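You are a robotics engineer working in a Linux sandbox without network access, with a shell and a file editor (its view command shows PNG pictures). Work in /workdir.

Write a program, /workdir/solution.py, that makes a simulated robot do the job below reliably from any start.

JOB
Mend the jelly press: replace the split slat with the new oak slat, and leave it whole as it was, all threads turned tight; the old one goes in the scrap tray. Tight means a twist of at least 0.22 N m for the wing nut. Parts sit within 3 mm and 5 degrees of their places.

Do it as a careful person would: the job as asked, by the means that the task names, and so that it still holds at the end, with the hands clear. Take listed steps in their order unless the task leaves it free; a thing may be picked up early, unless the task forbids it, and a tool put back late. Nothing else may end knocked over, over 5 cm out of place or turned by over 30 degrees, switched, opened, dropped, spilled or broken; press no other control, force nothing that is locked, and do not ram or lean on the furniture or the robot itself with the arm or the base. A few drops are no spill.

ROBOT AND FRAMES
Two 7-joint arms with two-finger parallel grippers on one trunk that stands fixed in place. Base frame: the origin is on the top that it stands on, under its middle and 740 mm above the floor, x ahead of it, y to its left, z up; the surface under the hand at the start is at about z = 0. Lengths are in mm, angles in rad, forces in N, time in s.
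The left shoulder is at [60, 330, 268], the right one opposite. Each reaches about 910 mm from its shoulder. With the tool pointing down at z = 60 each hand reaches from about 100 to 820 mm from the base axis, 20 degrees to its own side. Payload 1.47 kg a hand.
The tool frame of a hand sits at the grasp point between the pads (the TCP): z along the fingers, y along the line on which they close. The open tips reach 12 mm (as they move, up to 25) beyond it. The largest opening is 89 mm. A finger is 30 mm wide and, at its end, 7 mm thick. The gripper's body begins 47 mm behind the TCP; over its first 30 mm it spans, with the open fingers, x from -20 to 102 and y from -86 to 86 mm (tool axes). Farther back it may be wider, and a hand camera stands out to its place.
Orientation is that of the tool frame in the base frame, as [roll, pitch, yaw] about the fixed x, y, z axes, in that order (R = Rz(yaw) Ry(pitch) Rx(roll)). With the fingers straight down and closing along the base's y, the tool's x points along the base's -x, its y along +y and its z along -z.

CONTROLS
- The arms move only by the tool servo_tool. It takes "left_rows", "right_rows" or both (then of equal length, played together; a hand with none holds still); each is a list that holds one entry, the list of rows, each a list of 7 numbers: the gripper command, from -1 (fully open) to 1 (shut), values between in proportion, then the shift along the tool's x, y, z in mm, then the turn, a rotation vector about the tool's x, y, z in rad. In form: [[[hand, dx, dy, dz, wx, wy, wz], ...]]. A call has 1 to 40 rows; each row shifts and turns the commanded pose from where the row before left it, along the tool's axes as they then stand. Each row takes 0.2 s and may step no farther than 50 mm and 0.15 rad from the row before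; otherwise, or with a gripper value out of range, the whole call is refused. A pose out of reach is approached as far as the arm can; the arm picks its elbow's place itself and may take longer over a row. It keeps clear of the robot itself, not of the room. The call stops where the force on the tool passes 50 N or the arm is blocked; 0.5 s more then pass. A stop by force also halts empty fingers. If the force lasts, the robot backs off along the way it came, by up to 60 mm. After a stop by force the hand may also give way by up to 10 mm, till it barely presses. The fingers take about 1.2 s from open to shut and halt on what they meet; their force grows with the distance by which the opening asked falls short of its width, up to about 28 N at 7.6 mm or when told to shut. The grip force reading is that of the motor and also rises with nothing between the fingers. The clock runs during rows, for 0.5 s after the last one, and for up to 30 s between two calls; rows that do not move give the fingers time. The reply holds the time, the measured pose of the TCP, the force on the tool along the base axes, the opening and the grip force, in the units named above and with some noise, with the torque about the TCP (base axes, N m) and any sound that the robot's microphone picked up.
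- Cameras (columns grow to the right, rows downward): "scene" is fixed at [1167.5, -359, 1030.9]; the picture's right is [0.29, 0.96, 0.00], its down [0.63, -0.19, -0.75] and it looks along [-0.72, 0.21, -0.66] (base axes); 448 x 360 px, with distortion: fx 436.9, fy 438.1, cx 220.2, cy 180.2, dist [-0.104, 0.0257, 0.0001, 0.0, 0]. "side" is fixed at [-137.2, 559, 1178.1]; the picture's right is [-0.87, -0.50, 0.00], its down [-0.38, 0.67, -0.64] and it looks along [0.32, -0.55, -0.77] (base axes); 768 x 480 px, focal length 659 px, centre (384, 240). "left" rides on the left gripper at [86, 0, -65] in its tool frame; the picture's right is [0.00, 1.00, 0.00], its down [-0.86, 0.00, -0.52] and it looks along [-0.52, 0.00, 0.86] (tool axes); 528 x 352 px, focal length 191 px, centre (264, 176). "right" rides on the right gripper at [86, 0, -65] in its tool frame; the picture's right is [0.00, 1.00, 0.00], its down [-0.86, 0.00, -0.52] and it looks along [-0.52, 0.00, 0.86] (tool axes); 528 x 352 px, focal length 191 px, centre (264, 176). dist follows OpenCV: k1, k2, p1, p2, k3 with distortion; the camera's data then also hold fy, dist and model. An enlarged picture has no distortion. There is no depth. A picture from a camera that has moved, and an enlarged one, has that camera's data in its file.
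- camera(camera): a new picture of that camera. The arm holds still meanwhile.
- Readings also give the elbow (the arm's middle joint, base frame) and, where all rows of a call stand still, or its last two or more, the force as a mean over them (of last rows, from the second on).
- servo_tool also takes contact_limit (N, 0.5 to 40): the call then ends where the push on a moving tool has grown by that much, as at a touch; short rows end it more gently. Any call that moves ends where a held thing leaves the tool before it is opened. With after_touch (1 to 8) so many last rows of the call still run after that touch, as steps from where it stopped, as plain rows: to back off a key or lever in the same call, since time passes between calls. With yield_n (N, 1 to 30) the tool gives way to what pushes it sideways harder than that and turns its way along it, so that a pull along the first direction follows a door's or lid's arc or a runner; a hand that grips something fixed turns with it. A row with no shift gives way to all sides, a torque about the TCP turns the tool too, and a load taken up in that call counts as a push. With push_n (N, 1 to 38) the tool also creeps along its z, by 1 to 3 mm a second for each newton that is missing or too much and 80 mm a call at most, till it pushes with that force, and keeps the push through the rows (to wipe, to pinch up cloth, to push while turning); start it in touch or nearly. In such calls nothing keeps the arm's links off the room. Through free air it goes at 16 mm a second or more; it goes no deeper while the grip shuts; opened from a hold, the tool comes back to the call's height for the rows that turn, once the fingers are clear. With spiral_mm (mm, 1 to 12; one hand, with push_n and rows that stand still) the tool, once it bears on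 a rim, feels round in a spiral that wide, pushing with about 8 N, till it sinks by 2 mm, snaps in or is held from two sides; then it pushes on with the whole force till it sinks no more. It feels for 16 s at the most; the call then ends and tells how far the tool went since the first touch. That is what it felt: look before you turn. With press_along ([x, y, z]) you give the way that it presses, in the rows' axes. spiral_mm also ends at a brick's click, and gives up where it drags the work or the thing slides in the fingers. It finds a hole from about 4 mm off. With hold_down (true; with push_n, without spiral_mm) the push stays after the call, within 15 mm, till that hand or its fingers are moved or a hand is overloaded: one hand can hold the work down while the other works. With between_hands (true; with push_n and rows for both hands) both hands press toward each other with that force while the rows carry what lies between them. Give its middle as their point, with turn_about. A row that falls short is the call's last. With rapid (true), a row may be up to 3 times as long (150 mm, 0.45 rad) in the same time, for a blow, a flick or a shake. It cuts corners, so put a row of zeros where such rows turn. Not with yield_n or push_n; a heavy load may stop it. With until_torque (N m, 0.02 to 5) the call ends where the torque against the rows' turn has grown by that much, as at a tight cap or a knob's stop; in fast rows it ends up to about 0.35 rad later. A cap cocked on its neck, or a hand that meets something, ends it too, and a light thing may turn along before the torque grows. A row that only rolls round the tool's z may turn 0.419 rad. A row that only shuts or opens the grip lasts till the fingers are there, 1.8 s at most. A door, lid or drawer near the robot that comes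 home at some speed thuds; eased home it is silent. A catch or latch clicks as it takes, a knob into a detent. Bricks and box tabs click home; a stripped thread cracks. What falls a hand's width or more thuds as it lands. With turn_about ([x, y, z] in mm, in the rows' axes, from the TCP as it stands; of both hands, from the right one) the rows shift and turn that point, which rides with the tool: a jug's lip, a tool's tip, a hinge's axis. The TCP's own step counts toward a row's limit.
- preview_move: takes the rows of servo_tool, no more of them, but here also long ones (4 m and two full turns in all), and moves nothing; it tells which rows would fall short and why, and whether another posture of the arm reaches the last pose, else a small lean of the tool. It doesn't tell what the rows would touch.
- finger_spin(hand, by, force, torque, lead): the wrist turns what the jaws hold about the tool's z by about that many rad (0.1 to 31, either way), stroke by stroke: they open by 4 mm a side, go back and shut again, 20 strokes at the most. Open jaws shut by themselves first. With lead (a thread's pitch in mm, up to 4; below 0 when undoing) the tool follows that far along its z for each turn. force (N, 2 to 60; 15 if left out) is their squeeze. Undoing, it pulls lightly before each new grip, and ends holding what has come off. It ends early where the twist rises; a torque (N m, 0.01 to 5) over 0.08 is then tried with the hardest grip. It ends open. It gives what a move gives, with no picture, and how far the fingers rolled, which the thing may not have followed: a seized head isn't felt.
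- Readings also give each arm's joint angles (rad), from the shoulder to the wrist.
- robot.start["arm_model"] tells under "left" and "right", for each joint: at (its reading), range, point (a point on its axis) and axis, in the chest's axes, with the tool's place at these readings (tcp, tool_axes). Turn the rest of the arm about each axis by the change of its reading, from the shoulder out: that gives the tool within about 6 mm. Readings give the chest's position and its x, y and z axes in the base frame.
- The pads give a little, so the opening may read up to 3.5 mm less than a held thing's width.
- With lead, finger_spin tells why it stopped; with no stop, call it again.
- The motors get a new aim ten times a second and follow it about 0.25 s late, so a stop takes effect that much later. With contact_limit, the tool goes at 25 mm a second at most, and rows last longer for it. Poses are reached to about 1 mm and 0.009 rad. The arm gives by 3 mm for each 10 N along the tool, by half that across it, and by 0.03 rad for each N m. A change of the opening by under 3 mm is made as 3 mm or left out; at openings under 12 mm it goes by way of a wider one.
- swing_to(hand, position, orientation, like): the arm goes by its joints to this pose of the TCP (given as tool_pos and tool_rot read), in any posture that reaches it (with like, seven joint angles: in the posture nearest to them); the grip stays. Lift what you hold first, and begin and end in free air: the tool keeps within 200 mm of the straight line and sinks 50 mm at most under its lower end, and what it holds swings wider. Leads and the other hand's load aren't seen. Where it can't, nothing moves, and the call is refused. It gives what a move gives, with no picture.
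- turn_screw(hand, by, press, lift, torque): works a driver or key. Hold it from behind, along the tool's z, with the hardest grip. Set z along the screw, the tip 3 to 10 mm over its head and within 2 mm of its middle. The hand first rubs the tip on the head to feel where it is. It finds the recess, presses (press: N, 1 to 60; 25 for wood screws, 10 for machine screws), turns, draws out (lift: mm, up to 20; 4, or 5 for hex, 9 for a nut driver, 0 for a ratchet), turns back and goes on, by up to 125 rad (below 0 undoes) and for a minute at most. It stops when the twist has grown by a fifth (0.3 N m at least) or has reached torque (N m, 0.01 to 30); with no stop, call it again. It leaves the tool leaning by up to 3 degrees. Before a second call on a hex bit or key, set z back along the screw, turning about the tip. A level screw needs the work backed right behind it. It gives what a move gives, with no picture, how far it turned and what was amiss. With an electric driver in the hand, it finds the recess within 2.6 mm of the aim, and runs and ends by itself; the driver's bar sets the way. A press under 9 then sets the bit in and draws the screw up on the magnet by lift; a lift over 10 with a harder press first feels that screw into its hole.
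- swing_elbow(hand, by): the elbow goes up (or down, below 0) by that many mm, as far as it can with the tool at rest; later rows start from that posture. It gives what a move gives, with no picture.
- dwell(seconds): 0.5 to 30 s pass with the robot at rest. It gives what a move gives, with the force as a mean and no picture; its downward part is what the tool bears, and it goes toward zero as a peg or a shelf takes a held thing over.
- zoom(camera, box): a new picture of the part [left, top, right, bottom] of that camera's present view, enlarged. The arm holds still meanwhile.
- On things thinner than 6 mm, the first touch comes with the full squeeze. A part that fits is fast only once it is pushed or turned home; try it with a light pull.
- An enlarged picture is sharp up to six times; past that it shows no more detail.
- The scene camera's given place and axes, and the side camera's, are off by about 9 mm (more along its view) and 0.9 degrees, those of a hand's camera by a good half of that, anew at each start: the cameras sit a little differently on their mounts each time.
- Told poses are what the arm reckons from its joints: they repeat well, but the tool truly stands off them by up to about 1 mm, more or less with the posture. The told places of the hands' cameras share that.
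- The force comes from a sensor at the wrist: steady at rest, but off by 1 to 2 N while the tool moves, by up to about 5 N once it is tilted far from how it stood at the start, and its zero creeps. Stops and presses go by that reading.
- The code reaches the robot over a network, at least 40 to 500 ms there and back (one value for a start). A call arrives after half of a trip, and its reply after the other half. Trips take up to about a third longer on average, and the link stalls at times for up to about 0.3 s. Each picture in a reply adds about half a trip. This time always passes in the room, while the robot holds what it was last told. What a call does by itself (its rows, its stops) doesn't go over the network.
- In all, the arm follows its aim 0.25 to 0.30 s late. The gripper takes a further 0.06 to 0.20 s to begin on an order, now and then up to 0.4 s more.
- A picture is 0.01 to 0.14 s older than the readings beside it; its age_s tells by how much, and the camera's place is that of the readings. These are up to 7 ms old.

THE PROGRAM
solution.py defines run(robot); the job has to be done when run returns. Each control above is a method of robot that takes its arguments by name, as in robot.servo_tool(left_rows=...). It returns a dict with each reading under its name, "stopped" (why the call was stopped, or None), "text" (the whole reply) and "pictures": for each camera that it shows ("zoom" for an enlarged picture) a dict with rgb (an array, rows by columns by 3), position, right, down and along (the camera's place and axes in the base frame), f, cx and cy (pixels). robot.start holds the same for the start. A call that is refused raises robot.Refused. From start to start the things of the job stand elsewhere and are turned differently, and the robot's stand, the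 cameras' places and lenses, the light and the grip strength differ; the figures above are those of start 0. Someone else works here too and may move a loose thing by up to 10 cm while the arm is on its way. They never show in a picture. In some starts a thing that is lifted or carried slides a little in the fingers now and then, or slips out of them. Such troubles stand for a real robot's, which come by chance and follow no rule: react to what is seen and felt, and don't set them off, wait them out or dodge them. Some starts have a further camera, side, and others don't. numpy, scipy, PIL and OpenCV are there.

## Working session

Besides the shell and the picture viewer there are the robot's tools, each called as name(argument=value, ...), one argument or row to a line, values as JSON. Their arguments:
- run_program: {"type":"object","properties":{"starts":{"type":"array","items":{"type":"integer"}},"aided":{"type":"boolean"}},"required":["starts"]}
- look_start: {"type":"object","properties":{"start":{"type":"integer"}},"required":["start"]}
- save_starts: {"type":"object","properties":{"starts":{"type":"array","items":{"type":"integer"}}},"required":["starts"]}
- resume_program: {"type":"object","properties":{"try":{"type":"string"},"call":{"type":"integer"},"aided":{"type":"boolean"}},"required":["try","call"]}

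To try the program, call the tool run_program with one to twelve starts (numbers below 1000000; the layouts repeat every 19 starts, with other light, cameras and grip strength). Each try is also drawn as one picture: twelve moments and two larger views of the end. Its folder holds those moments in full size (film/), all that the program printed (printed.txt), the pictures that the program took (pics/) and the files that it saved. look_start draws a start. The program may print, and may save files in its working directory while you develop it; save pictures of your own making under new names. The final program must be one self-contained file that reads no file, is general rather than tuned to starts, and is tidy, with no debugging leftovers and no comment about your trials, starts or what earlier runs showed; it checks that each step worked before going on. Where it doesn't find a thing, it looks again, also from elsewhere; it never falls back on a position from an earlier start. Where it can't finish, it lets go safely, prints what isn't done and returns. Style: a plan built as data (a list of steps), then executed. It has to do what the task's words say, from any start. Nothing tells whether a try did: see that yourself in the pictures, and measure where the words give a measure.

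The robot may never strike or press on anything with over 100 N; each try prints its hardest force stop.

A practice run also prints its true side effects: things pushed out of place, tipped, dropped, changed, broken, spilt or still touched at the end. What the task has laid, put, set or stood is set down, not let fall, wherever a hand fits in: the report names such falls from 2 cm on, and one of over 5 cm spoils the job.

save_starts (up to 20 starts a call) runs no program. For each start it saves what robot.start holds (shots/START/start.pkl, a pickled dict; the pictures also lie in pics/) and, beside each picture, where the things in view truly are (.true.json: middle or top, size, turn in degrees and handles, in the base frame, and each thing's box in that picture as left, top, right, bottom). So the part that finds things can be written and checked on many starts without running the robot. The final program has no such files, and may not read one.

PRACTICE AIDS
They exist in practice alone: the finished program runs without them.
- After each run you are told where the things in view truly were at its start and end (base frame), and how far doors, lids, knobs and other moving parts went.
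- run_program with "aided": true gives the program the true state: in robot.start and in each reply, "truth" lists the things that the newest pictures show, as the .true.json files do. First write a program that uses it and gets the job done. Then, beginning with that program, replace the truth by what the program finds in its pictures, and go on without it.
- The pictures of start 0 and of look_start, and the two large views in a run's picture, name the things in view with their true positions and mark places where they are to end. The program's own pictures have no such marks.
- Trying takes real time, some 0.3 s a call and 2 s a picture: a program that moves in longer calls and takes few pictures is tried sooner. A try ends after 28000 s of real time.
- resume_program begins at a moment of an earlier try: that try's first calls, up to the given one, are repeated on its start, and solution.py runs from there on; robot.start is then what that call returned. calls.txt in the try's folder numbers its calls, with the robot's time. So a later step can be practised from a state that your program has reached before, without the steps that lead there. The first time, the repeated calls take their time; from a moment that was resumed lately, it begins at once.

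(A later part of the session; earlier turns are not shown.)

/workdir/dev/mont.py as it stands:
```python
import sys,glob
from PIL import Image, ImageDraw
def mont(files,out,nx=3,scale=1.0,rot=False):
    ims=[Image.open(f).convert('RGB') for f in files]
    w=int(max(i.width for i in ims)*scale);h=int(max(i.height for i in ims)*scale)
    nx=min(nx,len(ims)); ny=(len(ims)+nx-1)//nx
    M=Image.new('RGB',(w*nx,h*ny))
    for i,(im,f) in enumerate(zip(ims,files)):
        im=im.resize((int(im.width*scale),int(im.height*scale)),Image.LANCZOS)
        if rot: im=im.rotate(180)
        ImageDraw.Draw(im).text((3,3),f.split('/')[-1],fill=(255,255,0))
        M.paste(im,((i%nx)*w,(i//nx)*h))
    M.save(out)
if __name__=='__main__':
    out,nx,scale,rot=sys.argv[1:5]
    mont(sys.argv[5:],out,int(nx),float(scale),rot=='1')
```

```bash
cd /workdir && sed -n 1,420p src/g_job.py
```

```text
# ---------------------------------------------------------------- the job

GOOD_FIT = 0.45
TRIES = 5
TIGHT = 0.33


def raised(pose, height):
    return shift(z=height) @ pose


class Job:
    def __init__(self, robot):
        self.robot = robot
        self.hand, self.idle_hand = Hand(robot, "right"), Hand(robot, "left")
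        self.eyes = Eyes(robot, self.hand)
        self.scene = Scene()
        self.reserved = np.empty((0, 3))
        self.slat_seat = None

    @property
    def held(self):
        return next((thing for thing in self.scene.things if thing.carrier is self.hand), None)

    # ------------------------------------------------------------ getting about

    def relief(self, margin, *without):
        return Relief(self.scene, self.scene.apart_from(self.hand, *without), margin)

    def moving_points(self, opening=None):
        """Points on the hand and on what it holds, in the tool's frame."""
        shape = hand_shape(self.hand.width if opening is None else opening)
        points = [np.unique(shape.triangles.reshape(-1, 3), axis=0), shape.skin(200)]
        if self.held:
            points.append(moved(self.held.local, self.held.kind.shape.skin(200)))
        return np.concatenate(points)

    def travel(self, goal):
        """Rise, cross above whatever is in the way, and come down to goal."""
        hand = self.hand
        start = hand.aim
        if span(start, goal) > 5 or np.linalg.norm(rotvec(inverse(start) @ goal)) > 0.05:
            relief, points = self.relief(14), self.moving_points()
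            level = max(start[2, 3], goal[2, 3],
                        *(pose[2, 3] + 20 - relief.headroom(moved(pose, points)) for pose in hand.line(start, goal, 10)))
            corners = [raised(start, level - start[2, 3]), raised(goal, level - goal[2, 3])]
            corners.append(raised(goal, min(level - goal[2, 3], 20 if self.held else 60)))
            hand.follow([pose for a, b in zip([start, *corners], corners) for pose in hand.line(a, b)])
        if hand.aim[2, 3] > goal[2, 3] + 1 and hand.feel(goal, 8, 5.0):
            raise Trouble("something stood in the way")
        hand.move(goal)

    def lower(self, goal, limit=3.0, step=1.0):
        """Feel toward goal till something bears the hand twice at the same height. Tells whether it does."""
        for _ in range(4):
            height = self.hand.pose[2, 3]
            if not self.hand.feel(goal, limit, step):
                return False
            if height - self.hand.pose[2, 3] < 1.0:
                break
        return True

    # ------------------------------------------------------------ finding things

    def fit_near(self, thing, pictures, play, reach=12.0):
        """Fit the thing, with what rides on it, near where it is thought to be."""
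        shape, others = self.scene.body(thing), self.scene.apart_from(thing)
        play = play if thing.kind.looks else (*play[:5], 1e-6)
        fit = best_fit(pictures, shape, [(0, thing.pose)], play, 2.0, others, thing.kind.colour)
        if fit.share < 0.62:
            step = reach / 6
            poses = [thing.pose @ way for way in turns(shape, step, 1.0 if thing.kind.looks else 0)]
            found = scan(pictures, shape, poses, grid(reach, step), step)
            fit = max(fit, best_fit(pictures, shape, found, play, step, others, thing.kind.colour, 3), key=lambda f: f.share)
        return fit

    def spot(self, thing, pictures, play=NEARLY_LEVEL):
        """Update the thing's pose from the pictures. Tells whether it was seen."""
        if thing.carrier is None and thing is not self.scene.base:
            thing.put(standing(*thing.pose[:2, 3], self.scene.ground(thing.pose[:3, 3]), yaw_of(thing.pose)))
        fit = self.fit_near(thing, pictures, play)
        if fit.share >= GOOD_FIT:
            thing.update(fit.pose)
        return fit.share >= GOOD_FIT

    def overview(self, round_):
        """Two pictures that cover the table, taken from other places in each round."""
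        pictures = []
        for x, y in ([(300, 80), (300, -260)], [(380, -120), (340, 220)], [(260, -60), (360, -380)])[round_ % 3]:
            self.withdraw()
            self.hand.move(pointing((x, y, 430), self.hand.bearing(shift(x, y)) - 0.7, deg(-8)))
            pictures.append(self.eyes.picture())
        return pictures

    def search(self, thing, pictures, places, step, shape=None):
        """The best fit of the upright thing anywhere within 70 mm of the places."""
        scene, shape, found = self.scene, shape or self.scene.body(thing), []
        for place in places:
            offsets = grid(70, step)
            offsets[:, 2] = scene.ground(place + offsets) - scene.ground(place)
            pose = shift(*place[:2], scene.ground(place))
            seen = [picture.read(picture.rgb, picture.project(pose[:3, 3] + offsets + 15 * UP)[None])[0] for picture in pictures]
            if np.count_nonzero(thing.kind.colour(np.concatenate(seen))) > 3:
                ways = turns(shape, step, np.pi if thing.kind.looks else 0)
                found += scan(pictures, shape, [pose @ way for way in ways], offsets, step)
        return best_fit(pictures, shape, found, ON_LEVEL, step, scene.apart_from(thing), thing.kind.colour)

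    def board_places(self, margin=0.0):
        return moved(self.scene.board.pose, grid(BOARD_HALF + margin - 20, 130))

    def survey(self):
        scene = self.scene
        self.idle_hand.move(pointing((260, 520, 450), 0))
        self.hand.grip(FULL_OPENING)
        for round_ in range(3):
            pictures = self.overview(round_)
            ways = [standing(320, -30, 0, -np.pi / 2) @ way for way in turns(BOARD.shape, 12, np.pi / 2)]
            board = best_fit(pictures, BOARD.shape, scan(pictures, BOARD.shape, ways, grid((150, 220), 12), 12), ON_LEVEL, 12)
            scene.board.put(board.pose)
            press = self.search(scene.base, pictures, self.board_places(), 10)
            if min(board.share, press.share) > 0.25:
                scene.base.put(standing(*press.pose[:3, 3], wrap(yaw_of(press.pose) + np.pi / 2, np.pi) - np.pi / 2))
                if self.calibrate(pictures):
                    scene.board.put(refine(pictures, BOARD.shape, board.pose, ON_LEVEL, scene.apart_from(), (16, 10, 6, 3, 2, 1)).pose)
                    self.spot_anywhere(scene.tray, pictures)
                    return
            scene.base.put(None)
        raise Trouble("the press was not found")

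    def calibrate(self, overview):
        """Find the camera's true mount from views of the press all round. Tells whether they agree."""
        base, hand = self.scene.base, self.hand
        press, pictures, fits = self.scene.body(base), [], []
        over = shift(*base.pose[:2, 3], 320)
        for wrist in (-2.35, -0.8, 0.8, 2.35):
            self.travel(pointing(over[:3, 3], hand.bearing(over) - wrist - np.pi))
            picture = self.eyes.picture(moved(base.pose, press.points), 15)
            found = scan([picture], press, [base.pose @ way for way in turns(press, 3, 0.25)], grid(30, 3), 3)
            pictures.append(picture)
            fits.append(best_fit([picture], press, found, (20, 20, 8, 1e-5, 1e-5, 0.3), 3, tries=2).pose)
        # Each view puts the press off by the camera's shift, as that camera is turned.
        slopes = np.vstack([*(np.c_[np.eye(3), -picture.camera[:3, :3]] for picture in pictures), [0, 0, 1, 0, 0, 0]])
        solution = np.linalg.lstsq(slopes, np.r_[np.ravel([pose[:3, 3] for pose in fits]), BOARD_TOP], rcond=None)[0]
        for picture in pictures + overview:
            picture.camera = picture.told @ self.eyes.mount @ shift(*solution[3:])
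        guess = standing(*solution[:3], np.median([yaw_of(pose) for pose in fits]))
        (pose,), mount = adjust(pictures + overview, [(press, guess)], [(20, 20, 1e-3, 0.005, 0.005, 0.3)],
                                (3, 2, 1.5, 1, 0.7, 0.5), calibrate=True)
        agree = min(judge([picture], press, pose).share for picture in pictures) > GOOD_FIT
        if agree:
            self.eyes.mount = mount
            base.put(pose)
        return agree

    def spot_anywhere(self, thing, pictures=()):
        """Look for a big free-standing thing over the whole table."""
        for round_ in range(3):
            fit = self.search(thing, pictures or self.overview(round_), self.board_places(130), 8)
            if fit.share > 0.4:
                return thing.update(fit.pose)
            pictures = ()
        raise Trouble(f"the {thing.name} was not found")

    def find_new_slat(self):
        scene = self.scene
        both = Shape.joined([(SLAT_SHAPE, np.eye(4)), (HOLDER.shape, np.eye(4))])
        best = Fit(None, 0.0, 0)
        for round_ in range(3):
            for along in (170, -170):
                middle = moved(scene.board.pose, [along, 0, 0])
                over = shift(*middle[:2], 330)
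                self.travel(pointing(over[:3, 3], self.hand.bearing(over) - 1.2 - 1.5 * round_))
                places = moved(scene.board.pose, grid((130, 70), 130) + [along, 0, 0])
                picture = self.eyes.picture(np.concatenate([places + offset for offset in grid(50, 50)]))
                best = max(best, self.search(scene.new_slat, [picture], places, 3, both), key=lambda fit: fit.share)
                if best.share > 0.55:
                    break
            if best.share > 0.4:
                scene.new_slat.put(best.pose)
                scene.holder.put(best.pose)
                return
        raise Trouble("the new slat was not found")

    def find_split_slat(self):
        """The split slat is the grey one among the oak ones."""
        scene = self.scene
        for round_ in range(3):
            over = raised(scene.base.pose, 280)
            self.travel(pointing(over[:3, 3], yaw_of(over) + np.pi / 2 * (1 - round_) - 0.3))
            picture = self.eyes.picture(np.concatenate([slat.points for slat in scene.slats]), 30)
            if not self.spot(scene.base, [picture]):
                self.spot_anywhere(scene.base)
                continue
            colours = [picture.colours(SLAT_SHAPE, slat.pose, scene.apart_from(slat)) for slat in scene.slats]
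            warmth = [np.median((rgb[:, 0] + 5) / (rgb[:, 2] + 5)) if len(rgb) else np.inf for rgb in colours]
            greyest, second = np.argsort(warmth)[:2]
            if warmth[greyest] < 0.85 * warmth[second]:
                slat = scene.slats.pop(greyest)
                scene.things.remove(slat)
                scene.seats[scene.new_slat] = scene.seats.pop(slat)
                scene.split_slat.put(slat.pose, scene.base)
                return
        raise Trouble("no slat looked split")

    # ------------------------------------------------------------ taking things

    def best_way(self, thing, pose, grasp):
        """The least turn that leaves the thing at pose looking the same and gives the hand room to grasp it."""
        relief, points = self.relief(4, thing), self.moving_points(thing.kind.grip.opening)
        points = points[points[:, 2] < -30] if self.scene.base.pose[2, 3] + 10 < pose[2, 3] else points

        def cost(way):
            tool = pose @ way @ grasp
            return (np.linalg.norm(rotvec(way)) + 50 * (not self.hand.reaches(tool))
                    + max(0, -relief.headroom(moved(tool, points))))
        return min(thing.likenesses(), key=cost)

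    def locate(self, thing):
        """Bring the open hand over the thing and see exactly how it stands."""
        self.hand.grip(thing.kind.grip.opening)
        for _ in range(TRIES):
            thing.grasp = self.best_way(thing, thing.pose, thing.grasp) @ thing.grasp
            tool = thing.pose @ thing.grasp
            self.travel(raised(tool, thing.points[:, 2].max() + 50 - tool[2, 3]))
            expected = thing.pose
            if not self.spot(thing, [self.eyes.picture(thing.points)]):
                self.find_again(thing)
            elif span(expected, thing.pose) < 4 and abs(wrap(yaw_of(expected) - yaw_of(thing.pose))) < 0.5:
                return
        raise Trouble(f"the {thing.name} was not found")

    def find_again(self, thing):
        if thing.carrier is self.scene.base:
            self.spot_anywhere(self.scene.base)
        elif thing is self.scene.new_slat:
            self.find_new_slat()
        else:
            self.spot_anywhere(thing)

    def close_in(self, thing, tool):
        """From above the thing, bring the open fingers round it."""
        clear = max(thing.points[:, 2].max() + 30 - tool[2, 3], 5)
        self.hand.settle(tool @ shift(z=-clear))
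        if self.hand.feel(tool, 5, 3.0):
            self.hand.move(tool @ shift(z=-clear))
            raise Trouble(f"the fingers met something beside the {thing.name}")

    def squeeze(self, thing):
        hand = self.hand
        hand.grip(0)
        if abs(hand.width - thing.kind.grip.width) > 2.5:
            hand.grip(thing.kind.grip.opening)
            raise Trouble(f"the fingers missed the {thing.name}")

    def hold(self, thing):
        """The thing rides with the hand from now on; the pads have centred it between them."""
        thing.put(thing.pose, self.hand)
        thing.local = shift(y=-(thing.local @ thing.grasp)[1, 3]) @ thing.local
        self.hand.least_width = 2.0

    def take(self, thing):
        self.locate(thing)
        self.close_in(thing, thing.pose @ thing.grasp)
        self.squeeze(thing)
        self.hold(thing)
        for _ in range(3):
            if not self.hand.feel(raised(self.hand.aim, 28), 15):
                return
        self.release(thing)
        raise Trouble(f"the {thing.name} would not come out")

    def release(self, thing, carrier=None):
        hand = self.hand
        thing.put(thing.pose, carrier)
        hand.grip(hand.width + 6)
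        hand.grip(thing.kind.grip.opening)
        hand.move(hand.aim @ shift(z=-30), 10)

    # ------------------------------------------------------------ putting things down

    def parking_place(self, thing):
        """The nearest pose on the board or beside it where thing and hand have room and the ground is flat."""
        scene, hand = self.scene, self.hand
        others = scene.apart_from(hand, thing)
        outline = thing.kind.shape.skin(200)
        gripper = moved(thing.grasp, hand_shape(thing.kind.grip.opening).skin(800))
        foot = np.linalg.norm(outline[outline[:, 2] < 3, :2], axis=1).max()
        places = moved(scene.board.pose, grid(BOARD_HALF + 190 - foot, 12))
        places[:, 2] = scene.ground(places)
        places = places[np.abs(scene.beyond_board(places)) > foot + 10]
        cost = np.linalg.norm(places[:, :2] - thing.pose[:2, 3], axis=1) + 40 * (scene.beyond_board(places) > 0)
        ways = [turn(z=yaw_of(thing.pose) + angle) for angle in np.arange(-6, 6) * np.pi / 6]
        options = sorted((cost[k] + 13 * abs(j - 6), k, j) for k in range(len(places)) for j in range(len(ways)))
        reserved = cKDTree(self.reserved)
        for margin, farthest in ((20, 600), (14, 640), (8, 655)):
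            relief = Relief(scene, others, margin)
            open_ground = relief.under(places) <= places[:, 2] + 1
            for _, k, j in options:
                if open_ground[k]:
                    pose = shift(*places[k]) @ ways[j]
                    tool = pose @ thing.grasp
                    if (hand.reaches(tool, 250, farthest) and abs(hand.wrist_angle(tool)) < 2.5 and tool[0, 3] > 150
                            and relief.admits(moved(pose, np.vstack([outline, gripper])), pose[2, 3])
                            and reserved.query(moved(pose, outline))[0].min() > margin + 5):
                        return pose
        raise Trouble(f"there is no room for the {thing.name}")

    def park(self, thing):
        pose = self.parking_place(thing)
        tool = pose @ inverse(thing.local)
        self.travel(raised(tool, 18))
        if not self.lower(raised(tool, -5), step=1.5):
            raise Trouble(f"nothing bore the {thing.name}")
        thing.put(pose, self.hand)
        self.release(thing)
        thing.put(pose)

    def tray_poses(self):
        """Tool poses that lay a slat, held by its top, into the tray: the best first."""
        tray, relief = self.scene.tray, self.relief(10, self.scene.tray, self.scene.split_slat)
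        points = hand_shape(24).skin(2000)
        options = []
        for angle in np.arange(24) * np.pi / 12:
            slat = tray.pose @ turn(z=angle) @ shift(-35, 0, TRAY_FLOOR + 10) @ turn(y=deg(68))
            tool = slat @ SLAT.grip.pose
            heading = np.arctan2(tool[1, 2], tool[0, 2]) - self.hand.bearing(tool)
            cost = abs(wrap(heading - 0.7)) + abs(np.sin(angle)) + max(0, 4 - relief.headroom(moved(tool, points)))
            options.append((cost, tool))
        return [tool for cost, tool in sorted(options, key=lambda option: option[0]) if cost < 6]

    def scrap(self, slat):
        scene, hand = self.scene, self.hand
        over = raised(scene.tray.pose, 230)
        self.travel(pointing(over[:3, 3] + [0, 0, 0], hand.bearing(over) - np.pi + 1.2))
        if not self.spot(scene.tray, [self.eyes.picture(scene.tray.points, 40)]):
            self.spot_anywhere(scene.tray)
        tool = next((tool for tool in self.tray_poses() if hand.can_follow([raised(tool, 150), raised(tool, -10)])), None)
        if tool is None:
            raise Trouble("the hand cannot get into the tray")
        self.travel(raised(tool, 15))
        if not self.lower(raised(tool, -10)):
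            raise Trouble("the tray's floor was not felt")
        slat.put(slat.pose)
        hand.grip(13)
        hand.grip(24)
        hand.move(raised(hand.aim, 140), 20)
        self.travel(pointing(over[:3, 3], split_yaw(hand.aim)[0]))
        self.reserved = np.empty((0, 3))

    def measure_held(self, thing, picture=None):
        """See how the thing sits in the fingers now: it may have slid down in them."""
        picture = picture or self.eyes.picture(thing.points, 15)
        shape, others, slides = thing.kind.shape, self.scene.apart_from(thing), np.outer(np.arange(-16, 4), UP)
        found = [(1, thing.pose), *scan([picture], shape, [thing.pose], slides, 1.0)]
        if thing.kind is NUT:
            found += scan([picture], shape, [thing.pose @ way for way in turns(shape, 1.5, 0.9)], slides, 1.5)
        fit = best_fit([picture], shape, found, thing.kind.grip.play, 1.5, others, tries=3)
        if fit.share >= GOOD_FIT:
            thing.put(fit.pose, self.hand)

    def aim_at(self, thing, seat):
        """From just above the seat, measure where the press stands and how the thing is held."""
        base = self.scene.base
        if not self.spot(base, [self.eyes.picture(base.points)]):
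            self.spot_anywhere(base)
            raise Trouble("the press had been moved")
        picture = self.eyes.picture(np.vstack([thing.points, moved(base.pose @ seat, [[0, 0, 5]])]), 15)
        self.measure_held(thing, picture)
        if thing.kind is NUT:
            stud = BASE.shape.around(seat[:3, 3], 12)
            fit = refine([picture], stud, base.pose, (2, 2, 0.3, 1e-5, 1e-5, 1e-5), self.scene.apart_from(base) + [(YOKE.shape, self.scene.yoke.pose)])
            if fit.share >= GOOD_FIT:
                base.put(fit.pose)

    def insert(self, thing, seat):
        """Bring the held thing down into its seat. Where it meets the rim, try the likeliest place not yet tried."""
        base, hand, grip = self.scene.base, self.hand, thing.kind.grip
        seat = seat @ self.best_way(thing, base.pose @ seat, inverse(thing.local))

        def tool(height, offset=(0, 0, 0)):
            return base.pose @ seat @ shift(*offset) @ shift(z=height) @ inverse(thing.local)

        def place():
            return (inverse(base.pose @ seat) @ thing.pose)[:3, 3]

        self.travel(tool(grip.hover))
        self.aim_at(thing, seat)
        hand.trim(1.0)
        hand.move(tool(grip.hover - 2))
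        if hand.feel(tool(grip.depth + 4), 4, 3.0):
            self.measure_held(thing)
        offsets = grid(4 * grip.slack, grip.slack / 3)
        covers = np.exp(-(np.linalg.norm(offsets - offsets[:, None], axis=2) / grip.slack) ** 4)
        chance = 1 / (1 + (np.linalg.norm(offsets, axis=1) / grip.slack) ** 2) ** 2
        for attempt in range(20):
            offset = offsets[np.argmax(covers @ chance)]
            hand.trim(0.5)
            hand.move(tool(grip.depth + 3, offset))
            self.lower(tool(-4, offset))
            if place()[2] > 1.5 and (attempt % 3 == 1 or abs(place()[2] - grip.depth) > 1.5):
                self.measure_held(thing)
            if 1.5 < place()[2] < grip.depth - 2:
                self.lower(tool(-4, offset), 8)
            if place()[2] < 1.5:
                return
            chance *= 1 - 0.85 * np.exp(-(np.linalg.norm((offsets - place())[:, :2], axis=1) / grip.slack) ** 4)
        hand.move(tool(grip.hover))
        raise Trouble(f"the {thing.name} would not go into its place")

    def refit(self, thing):
        scene = self.scene
        self.insert(thing, scene.seats[thing])
        self.release(thing, scene.base)
        self.check_seated(thing)

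    def check_seated(self, thing):
        scene = self.scene
        self.hand.move(raised(self.hand.aim, 25))
        picture = self.eyes.picture(np.concatenate([thing.points, scene.base.points]))
        fit = self.fit_near(thing, [picture], FREE)
```

```bash
cd /workdir && sed -n 421,900p src/g_job.py; cat build.sh resume.sh dev/z_debug.py dev/steps.sh dev/lib.py
```

```text
        if fit.share >= GOOD_FIT:
            thing.put(fit.pose, scene.base)

    # ------------------------------------------------------------ the wing nuts

    def start_strokes(self, nut, way):
        """Bring the fingers round the nut so that the wrist has room for half a turn that way (1 undoes)."""
        hand = self.hand
        self.locate(nut)
        tool = nut.pose @ nut.grasp
        middle = wrap(hand.wrist_angle(tool) - way * np.pi / 2, np.pi)
        wrist = np.clip(middle, np.pi / 2 - WRIST_LIMIT, WRIST_LIMIT - np.pi / 2) + way * np.pi / 2
        tool = tool @ turn(z=wrist - hand.wrist_angle(tool))
        hand.roll(hand.wrist_angle(hand.aim) - wrist)
        self.close_in(nut, tool)
        return tool

    def stroke_back(self, tool):
        hand = self.hand
        hand.grip(NUT.grip.opening)
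        hand.trim(0.7)
        angle = hand.wrist + wrap(hand.wrist_angle(hand.aim) - hand.wrist) - hand.wrist_angle(tool)
        hand.follow([*hand.rolled(angle), tool])

    def unscrew(self, nut):
        hand, base = self.hand, self.scene.base
        tool = self.start_strokes(nut, 1)
        for _ in range(24):
            self.squeeze(nut)
            if hand.roll(np.pi, THREAD_PITCH / 2):
                raise Trouble(f"the {nut.name} would not turn")
            tool = raised(tool, THREAD_PITCH / 2)
            nut.put(raised(nut.pose, THREAD_PITCH / 2), base)
            if nut.local[2, 3] > self.scene.seats[nut][2, 3] + THREAD_LENGTH - 2:
                end = hand.aim
                if not hand.feel(raised(end, 4), 3, 1.0):
                    nut.put(hand.pose @ inverse(nut.grasp))
                    self.hold(nut)
                    hand.move(raised(hand.aim, 12), 6)
                    return
                hand.move(end)
            self.stroke_back(tool)
        raise Trouble(f"the {nut.name} did not come off")

    def set_on_stud(self, nut):
        hand, base = self.hand, self.scene.base
        seat = self.scene.seats[nut] @ shift(z=THREAD_LENGTH)
        stud = base.pose @ seat
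        tool = pointing(stud[:3, 3], hand.bearing(stud) - np.pi / 2)
        self.insert(nut, seat @ turn(z=yaw_of(tool @ nut.local) - yaw_of(stud)))
        self.release(nut, base)

    def tighten(self, nut):
        hand, base, seat = self.hand, self.scene.base, self.scene.seats[nut]
        tool = self.start_strokes(nut, -1)
        for _ in range(24):
            zero = hand.twist
            self.squeeze(nut)
            if hand.roll(-np.pi, -THREAD_PITCH / 2, 0.25, until_torque=0.15):
                firm = 0
                while firm < 2 and hand.wrist < WRIST_LIMIT + 0.08:
                    hand.roll(-0.05)
                    firm += hand.twist - zero > TIGHT
                if firm == 2:
                    nut.put(nut.pose @ turn(z=yaw_of(hand.pose @ DOWN) - yaw_of(nut.pose)), base)
                    self.release(nut, base)
                    return
            sink = np.clip(nut.local[2, 3] - seat[2, 3], 0, THREAD_PITCH / 2)
            tool = raised(tool, -sink)
            nut.put(raised(nut.pose, -sink), base)
            self.stroke_back(tool)
        raise Trouble(f"the {nut.name} did not come tight")

    # ------------------------------------------------------------ steps

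    def bring(self, thing, fetch, deliver):
        """Fetch the thing and deliver it, starting over where something goes wrong."""
        for attempt in range(TRIES):
            try:
                if self.held is not thing:
                    fetch(thing)
                return deliver(thing)
            except Trouble as trouble:
                print(f"{thing.name}: {trouble}")
                if isinstance(trouble, Dropped):
                    thing.put(thing.pose)
                    self.withdraw()
                    self.eyes.picture()
                    raise
                if attempt:
                    raise

    def reserve_tray(self):
        for tool in self.tray_poses()[:1]:
            self.reserved = np.vstack([moved(raised(tool, height), hand_shape(24).skin(2000)) for height in (0, 60)])

    def withdraw(self):
        self.hand.play(self.hand.line(self.hand.aim, raised(self.hand.aim, max(0, 330 - self.hand.aim[2, 3]))))


def plan(job):
    scene = job.scene
    first, second = scene.nuts
    return [
        ("look over the table", job.survey),
        ("find the new slat", job.find_new_slat),
        ("keep the way into the tray free", job.reserve_tray),
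        ("take off the first wing nut", job.bring, first, job.unscrew, job.park),
        ("take off the second wing nut", job.bring, second, job.unscrew, job.park),
        ("take off the yoke", job.bring, scene.yoke, job.take, job.park),
        ("take off the collar", job.bring, scene.collar, job.take, job.park),
        ("take off the hoop", job.bring, scene.hoop, job.take, job.park),
        ("find the split slat", job.find_split_slat),
        ("lay the split slat in the scrap tray", job.bring, scene.split_slat, job.take, job.scrap),
        ("put in the new slat", job.bring, scene.new_slat, job.take, job.refit),
        ("put the hoop back", job.bring, scene.hoop, job.take, job.refit),
        ("put the collar back", job.bring, scene.collar, job.take, job.refit),
        ("put the yoke back", job.bring, scene.yoke, job.take, job.refit),
        ("start the second wing nut", job.bring, second, job.take, job.set_on_stud),
        ("tighten the second wing nut", job.tighten, second),
        ("start the first wing nut", job.bring, first, job.take, job.set_on_stud),
        ("tighten the first wing nut", job.tighten, first),
    ]


def run(robot):
    job = Job(robot)
    steps = plan(job)
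    for index, (name, action, *arguments) in enumerate(steps):
        try:
            action(*arguments)
        except (Trouble, robot.Refused) as trouble:
            print(f"Stopped: {trouble}. Not done: " + "; ".join(step[0] for step in steps[index:]))
            break
    job.withdraw()
#!/bin/bash
cd /workdir; cat src/[a-y]_*.py "$@" > solution.py; python -c "import solution"
#!/bin/bash
# usage: resume.sh RUN STEP
cd /workdir; f=$(ls runs/$1/state_$(printf %02d $2)_call*.pkl); echo $f
python -c "
import base64;print('_RESUME=%r'%base64.b64encode(open('$f','rb').read()).decode())" > /tmp/zz_resume.py
./build.sh dev/z_debug.py /tmp/zz_resume.py


# ---- development hooks
import time as _time, pickle as _pickle, sys as _sys
np.set_printoptions(precision=2,suppress=True,linewidth=250)
_log=open('log.txt','w'); _N=[0]; _J=[None]
def LOG(*a):
    print('%4d'%_N[0],*a,file=_log); _log.flush()
def _pp(T): return '%s y%.2f t%.2f'%(T[:3,3],np.degrees(yaw_of(T)),np.degrees(tilt_of(T)))
class _Robot:
    def __init__(s,r): s._r=r; s.start=r.start; s.Refused=r.Refused; s.truth=r.start.get('truth')
    def __getattr__(s,n):
        f=getattr(s._r,n)
        def call(**k):
            _N[0]+=1; r=f(**k)
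            if r.get('truth'): s.truth=r['truth']
            if n=='servo_tool' and 'right_rows' in k:
                o={a:b for a,b in k.items() if 'rows' not in a}; rows=k['right_rows'][0]
                extra=[l for l in r['text'].split('\n') if not l.startswith(('stopped','left_','right_','chest','clock','left joints','right joints','head'))]
                LOG('   t%.0f'%r['clock'],'n%d'%len(rows),'g%.2f'%rows[0][0],np.array(r['right_tool_pos']),'J7 %.2f'%r['right_joint angles'][6],'F',r['right_wrist_force'],'Tz',r['right_ft_torque'][2],'w',r['right_grip_width'],o or '',(r['stopped'] or '')[:90],extra or '')
            elif n=='preview_move': LOG('   preview',r['text'][:200])
            return r
        return call
def _draw(pictures,shape,pose,others,tag):
    for i,p in enumerate(pictures[:2]):
        im=np.clip(p.rgb,0,255).astype(np.uint8).copy(); idx=p.outline(shape,pose,others,700)
        if len(idx):
            pts,px,nr=p.trace(shape,pose,idx); w=p.edges_near(px,nr,max(.4*p.scale_at(pts.mean(0)),1))[1]
            for q,ww in zip(px,w): cv2.circle(im,tuple(np.round(q*16).astype(int)),12,(0,255,0) if ww else (0,200,255),-1,cv2.LINE_AA,4)
        cv2.putText(im,'%d %s'%(_N[0],tag),(3,15),0,.5,(255,255,0),1)
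        cv2.imwrite('fit_%04d_%d.jpg'%(_N[0],i),im[...,::-1])
_best_fit=best_fit
def best_fit(pictures,shape,found,play,step,others=(),colour=None,tries=6):
    t=_time.time(); f=_best_fit(pictures,shape,found,play,step,others,colour,tries)
    fr=_sys._getframe(1); th=fr.f_locals.get('thing'); tag='%s %s %.2f'%(fr.f_code.co_name,th.name if th else '',f.share)
    d=f.pose[:3,3]-th.pose[:3,3] if th and th.local is not None else ''
    LOG('FIT',tag,f.count,_pp(f.pose),'d',d,'%.1fs'%(_time.time()-t))
    if f.count: _draw(pictures,shape,f.pose,others,tag)
    return f
import copyreg as _cr, io as _io, base64 as _b64
_KINDS={k:v for k,v in globals().items() if isinstance(v,Kind)}
class _P(_pickle.Pickler):
    def persistent_id(s,o):
        if isinstance(o,_Robot): return 'robot'
        if isinstance(o,Kind): return next(k for k,v in _KINDS.items() if v is o)
        if isinstance(o,type) and o.__name__ in globals() and globals()[o.__name__] is o: return 'C:'+o.__name__
class _U(_pickle.Unpickler):
    def persistent_load(s,p): return s.robot if p=='robot' else globals()[p[2:]] if p[:2]=='C:' else _KINDS[p]
_RESUME=None
_plan=plan
def plan(job):
    _J[0]=job; out=[]; first=0
    if _RESUME:
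        u=_U(_io.BytesIO(_b64.b64decode(_RESUME))); u.robot=job.robot; first,n,d,nuts=u.load(); view=job.eyes.view
        job.__dict__.update(d); job.eyes.view=view; job.hand.reply=job.robot.start; _N[0]+=n
    for i,(name,action,*args) in enumerate(_plan(job)):
        def step(*a,i=i,name=name,action=action):
            LOG('=== STEP',i,name)
            view,r1,r2=job.eyes.view,job.hand.reply,job.idle_hand.reply; job.eyes.view=job.hand.reply=job.idle_hand.reply=None
            with open('state_%02d_call%d.pkl'%(i,_N[0]),'wb') as f: _P(f).dump((i,_N[0],job.__dict__,None))
            job.eyes.view,job.hand.reply,job.idle_hand.reply=view,r1,r2
            action(*a)
            for t in job.robot.truth or ():
                if 'centre' in t and (t['name']!='oak slat' or t['tilt']):
                    key=(t['name'],tuple(t['centre']),t['yaw'],t['tilt'])
                    if key not in _SEEN: _SEEN.add(key); LOG('      TRUE',*key)
        if i>=first: out.append((name,step,*args))
    return out
_SEEN=set()
_run=run
def run(robot):
    r=_Robot(robot)
    if _RESUME:
        a=r.dwell(seconds=0.5); r.start=dict(a); r.start['pictures']=r.camera(camera='right')['pictures']
    try: _run(r)
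    except Exception:
        import traceback; LOG(traceback.format_exc()); raise
    LOG('=== END')
#!/bin/bash
# steps.sh RUN FROM [TO]
to=${3:-$(( $2 + 1 ))}
sed -n "/STEP $2 /,/STEP $to /p" /workdir/runs/$1/log.txt | sed -e 's/stopped in row \([0-9]*\) (right hand): /STOP\1 /; s/the force on the tool changed.*/touch/; s/{.contact_limit.: \([0-9.]*\)}/cl\1/; s/  */ /g; s/, /,/g' | cut -c1-${W:-150}
import glob,json,pickle,os,time,numpy as np,cv2
np.set_printoptions(precision=2,suppress=True,linewidth=200)
for _f in sorted(glob.glob('/workdir/src/[a-y]_*.py')): exec(compile(open(_f).read(),_f,'exec'))
def load(run,n,mount=np.eye(4),blockers=()):
    f=glob.glob(f'/workdir/runs/{run}*/pics/{n:03d}_*.png')[0]
    d=json.load(open(f[:-4]+'.json')); d['rgb']=cv2.imread(f)[...,::-1]
    p=Picture(d,mount,blockers); p.name=f'{run}/{n}'; return p
def draw(p,things,others=(),k=2,crop=None):
    im=cv2.resize(np.clip(p.rgb,0,255).astype(np.uint8),None,fx=k,fy=k,interpolation=cv2.INTER_CUBIC)
    for i,(s,T) in enumerate(things):
        idx=p.outline(s,T,[*things[:i],*things[i+1:],*others])
        if not len(idx): continue
        pts,px,nr=p.trace(s,T,idx); w=p.edges_near(px,nr,max(.4*p.scale_at(pts.mean(0)),1))[1]
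        for q,ww in zip(px,w): cv2.circle(im,tuple(np.round(((q+.5)*k-.5)*16).astype(int)),18,(0,255,0) if ww else (0,200,255),-1,cv2.LINE_AA,4)
    cv2.putText(im,getattr(p,'name',''),(3,15),0,.5,(255,255,0),1)
    return im
def sheet(ims,nx,out='pics/a.png'):
    ims=list(ims)
    while len(ims)%nx: ims.append(ims[0]*0)
    cv2.imwrite('/workdir/'+out,np.vstack([np.hstack(ims[i:i+nx]) for i in range(0,len(ims),nx)])[...,::-1])
def pp(T): return '%s yaw %.2f tilt %.2f'%(T[:3,3],np.degrees(yaw_of(T)),np.degrees(tilt_of(T)))

def toolof(p): return p.told@inverse(CAM_NOM)
CAM_NOM=shift(86,0,-65); CAM_NOM[:3,:3]=np.c_[[0,1,0],[-.8542,0,-.52],[-.52,0,.8542]]
def loadall(run,w=89):
    ns=sorted({int(f.split('/')[-1][:3]) for f in glob.glob(f'/workdir/runs/{run}/pics/*.png')}-{0})
    P=[load(run,n) for n in ns]
    for p in P: p.blockers=[(hand_shape(w),toolof(p))]
    return P

class _U(pickle.Unpickler):
    def persistent_load(s,p): return None if p=='robot' else globals()[p[2:] if p[:2]=='C:' else p]
def state(run,step):
    f=glob.glob(f'/workdir/runs/{run}/state_{step:02d}_*.pkl')[0]
    i,n,d,_=_U(open(f,'rb')).load(); job=Job.__new__(Job); job.__dict__.update(d); return job

def pic_of_call(run,call):
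    L=[l.split() for l in open(f'/workdir/runs/{run}/calls.txt')]
    later=sum(1 for l in L if l[-1] in('zoom','camera') and int(l[0])>call)
    ns=sorted({int(f.split('/')[-1].split('_')[0]) for f in glob.glob(f'/workdir/runs/{run}/pics/*.png')})
    return ns[-1-later]
```

View /workdir/start0/pics/000_side.png

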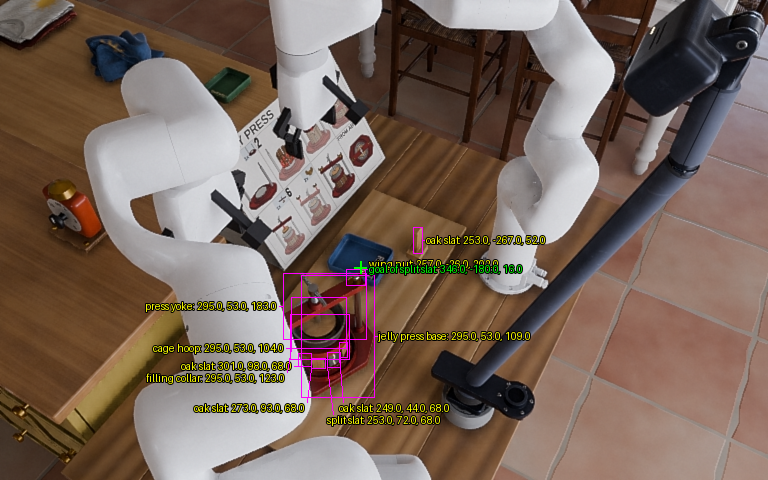

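```bash
cd /workdir && ls runs pics dev && ls runs/021_start3 | grep -v fit_ | head -50 && cat runs/021_start3/printed.txt | head
```

```text
dev:
D.json
base.py
cal0.npz
dims.py
ex1.py
ex10.py
ex11.py
ex12.py
ex13.py
ex14.py
ex15.py
ex2.py
ex3.py
ex4.py
ex5.py
ex6.py
ex7.py
ex8.py
ex9.py
kin.py
lay_0.pkl
lay_1.pkl
lay_10.pkl
lay_11.pkl
lay_12.pkl
lay_13.pkl
lay_14.pkl
lay_15.pkl
lay_16.pkl
lay_17.pkl
lay_18.pkl
lay_2.pkl
lay_3.pkl
lay_4.pkl
lay_5.pkl
lay_6.pkl
lay_7.pkl
lay_8.pkl
lay_9.pkl
lib.py
mont.py
ortho.py
steps.sh
t1.py
t2.py
t3.py
t4.py
t5.py
z_debug.py

pics:
a.png
b.png
m_right0.png
m_right1.png
m_scene0.png
m_scene1.png
m_side0.png
m_side1.png
s0_right.png
s0_side.png

runs:
002_start0
003_start0
004_start0
005_start0
006_start0
007_start0
008_start0
009_start0
010_start0
011_start0
012_start0
013_start1
013_start2
013_start3
013_start4
013_start5
013_start6
013_start7
013_start8
014_start0
015_start0
015_start10
015_start11
015_start12
015_start15
015_start16
015_start18
015_start6
016_start10
017_start0
018_start0
019_start0
020_start0
020_start1
020_start10
020_start16
020_start2
020_start3
020_start6
020_start7
021_start0
021_start11
021_start12
021_start13
021_start14
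021_start2
021_start3
021_start4
021_start5
021_start6
021_start8
021_start9
calls.txt
film
film.png
log.txt
pics
printed.txt
solution.py
state_00_call0.pkl
state_01_call20.pkl
state_02_call23.pkl
state_03_call23.pkl
state_04_call98.pkl
state_05_call183.pkl
state_06_call198.pkl
state_07_call217.pkl
state_08_call236.pkl
state_09_call239.pkl
state_10_call263.pkl
state_11_call288.pkl
state_12_call314.pkl
state_13_call339.pkl
state_14_call364.pkl
state_15_call385.pkl
state_16_call449.pkl
state_17_call471.pkl
```

View /workdir/runs/021_start3/film.png

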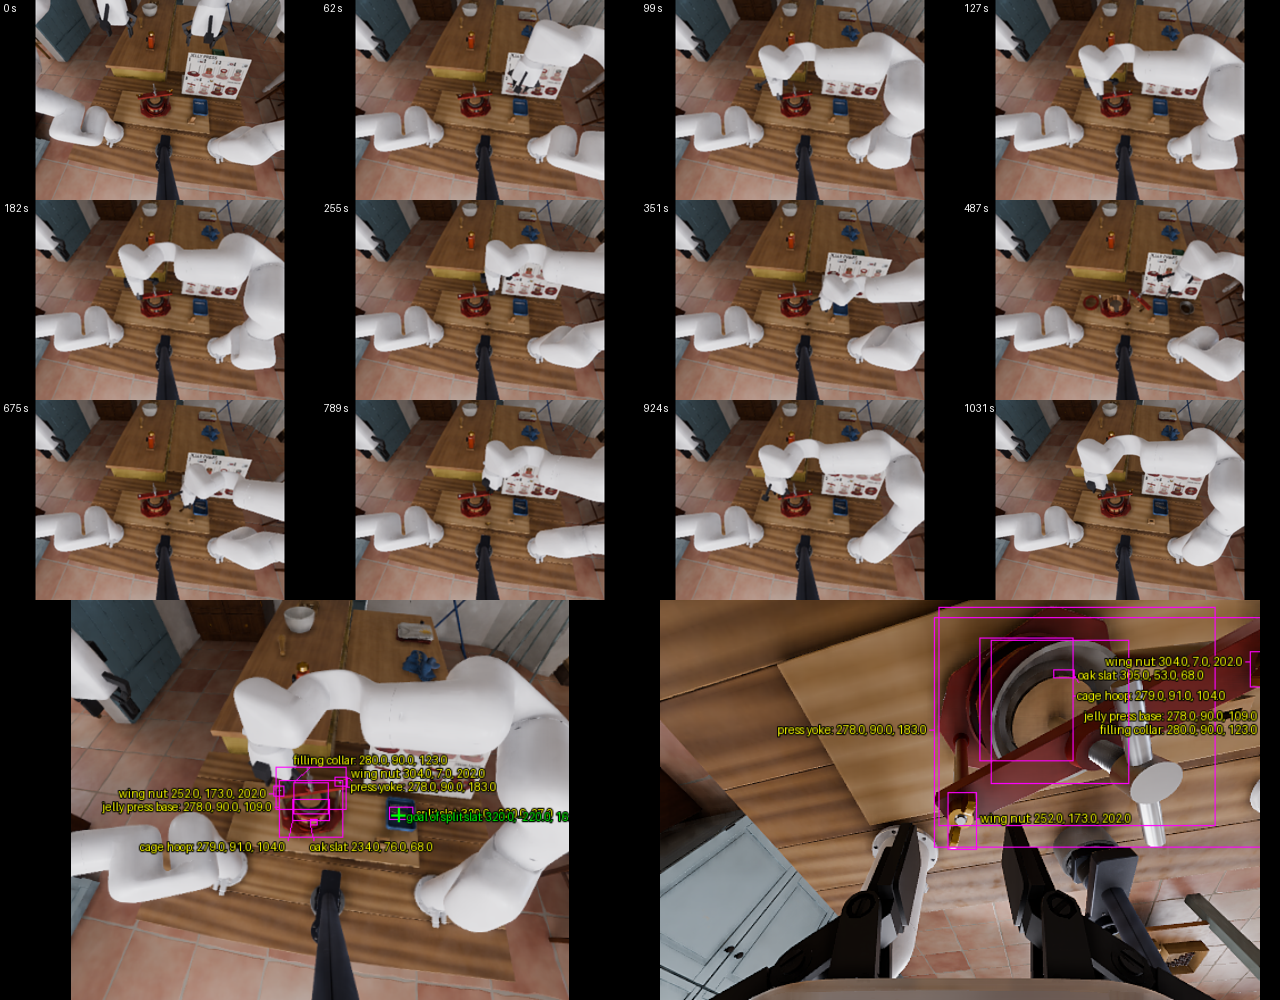

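```bash
cd /workdir && ls runs/002_start0/pics runs/003_start0/pics | head -80
```

```text
runs/002_start0/pics:
000_left.json
000_left.png
000_right.json
000_right.png
000_scene.json
000_scene.png
000_side.json
000_side.png
001_zoom.json
001_zoom.png
004_zoom.json
004_zoom.png
008_zoom.json
008_zoom.png
011_zoom.json
011_zoom.png
016_zoom.json
016_zoom.png
017_zoom.json
017_zoom.png
018_zoom.json
018_zoom.png

runs/003_start0/pics:
000_left.json
000_left.png
000_right.json
000_right.png
000_scene.json
000_scene.png
000_side.json
000_side.png
006_zoom.json
006_zoom.png
008_zoom.json
008_zoom.png
012_zoom.json
012_zoom.png
015_zoom.json
015_zoom.png
019_zoom.json
019_zoom.png
021_zoom.json
021_zoom.png
030_zoom.json
030_zoom.png
032_zoom.json
032_zoom.png
035_right.json
035_right.png
037_right.json
037_right.png
039_right.json
039_right.png
042_right.json
042_right.png
044_right.json
044_right.png
046_right.json
046_right.png
049_right.json
049_right.png
```

```bash
cd /workdir && python dev/mont.py pics/a.png 3 1 0 runs/002_start0/pics/0{01,04,08,11,16,17}_zoom.png
```

```text
(no output)
```

View /workdir/pics/a.png

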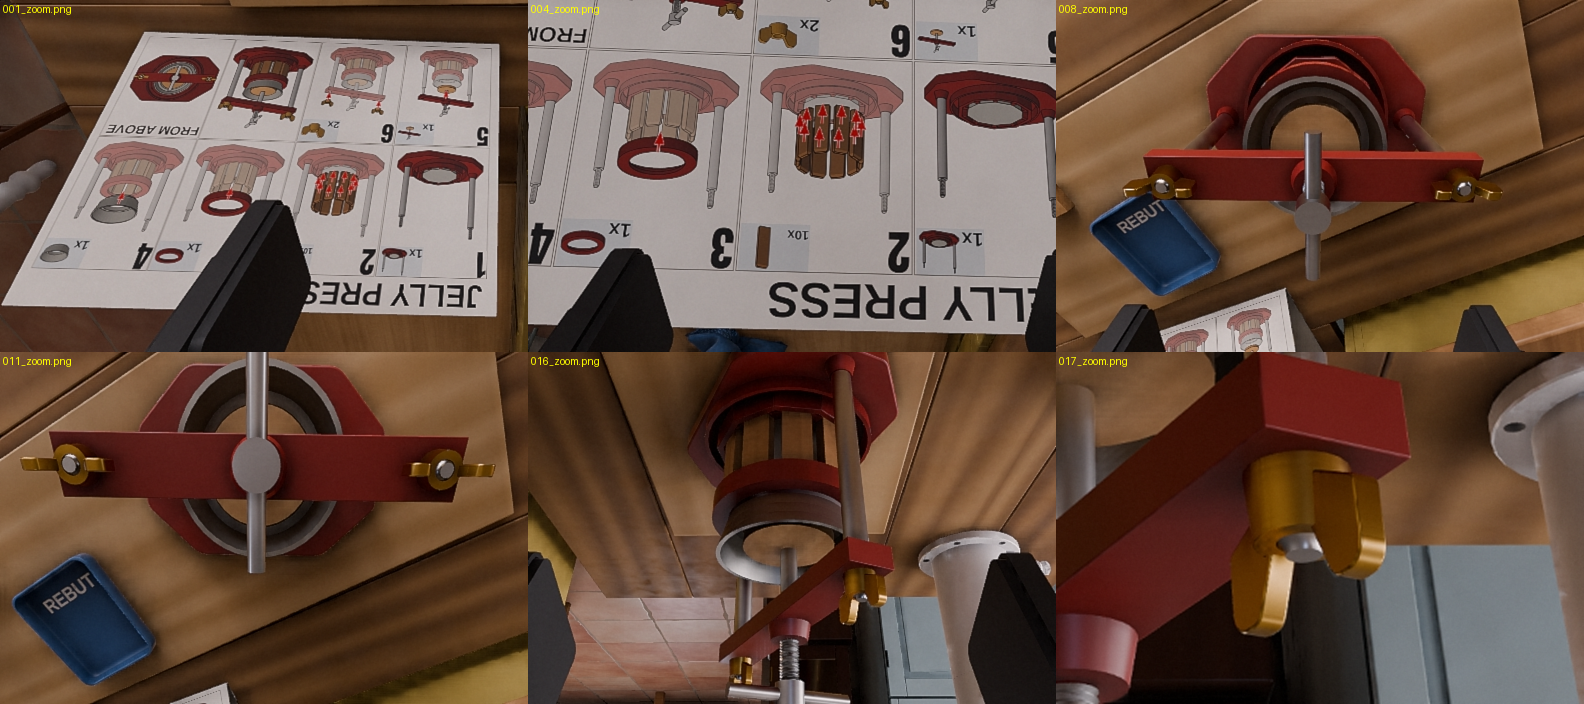

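```bash
cd /workdir && ls runs/013_start7 runs/013_start7/pics | head -80; cat runs/013_start7/printed.txt | cut -c1-220 | tail -40; cat runs/013_start7/calls.txt | tail -30
```

```text
runs/013_start7:
calls.txt
film
film.png
pics
printed.txt
solution.py

runs/013_start7/pics:
000_left.json
000_left.png
000_right.json
000_right.png
000_scene.json
000_scene.png
000_side.json
000_side.png
006_right.json
006_right.png
start [371.  90. 109.] -77.0 [274.0, -224.0, 52.0] -96.0 []
near [274.0, -224.0, 52.0] -96.0 [] [[371.0, 90.0, 109.0]]
t 17.6 k 0 z 130.5 inhand [ 0.24 -0.26 50.5 ] tilt 0 at [274.0, -224.0, 80.0] w 8.0 None []
t 29.5 k 1 z 130.8 inhand [ 0.31  0.43 52.8 ] tilt 0 at [275.0, -224.0, 78.0] w 8.0 None []
go [ 273.7 -284.2  319.8] yaw -96.1 F [-0.5, 0.1, 0.2] T [-0.01, -0.07, 0.0] w 0.0 20.1 J7 -1.124 stopped in row 5 (right hand): the held thing left the tool; the commanded  ['head pan, tilt: [-0.089, 0.979]', 'heard: th
t 37.8 k 1 z 319.8 inhand [ -2.45  -4.18 266.79] tilt 1 at [270.0, -286.0, 53.0] w 0.0 stopped in row 5 (right hand): the held thing left the tool; the commanded pose is now the measured one ['heard: thud']
1 3.1 s servo_tool
2 6.4 s servo_tool
3 8.5 s servo_tool
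4 10.8 s servo_tool
5 11.3 s camera
6 12.5 s servo_tool
7 14.6 s servo_tool
8 16.3 s servo_tool
9 17.6 s servo_tool
10 19.3 s servo_tool
11 21.3 s servo_tool
12 22.8 s servo_tool
13 25.5 s servo_tool
14 27.9 s servo_tool
15 29.5 s servo_tool
16 32.0 s servo_tool
17 34.2 s servo_tool
18 35.8 s servo_tool
19 37.8 s servo_tool
```

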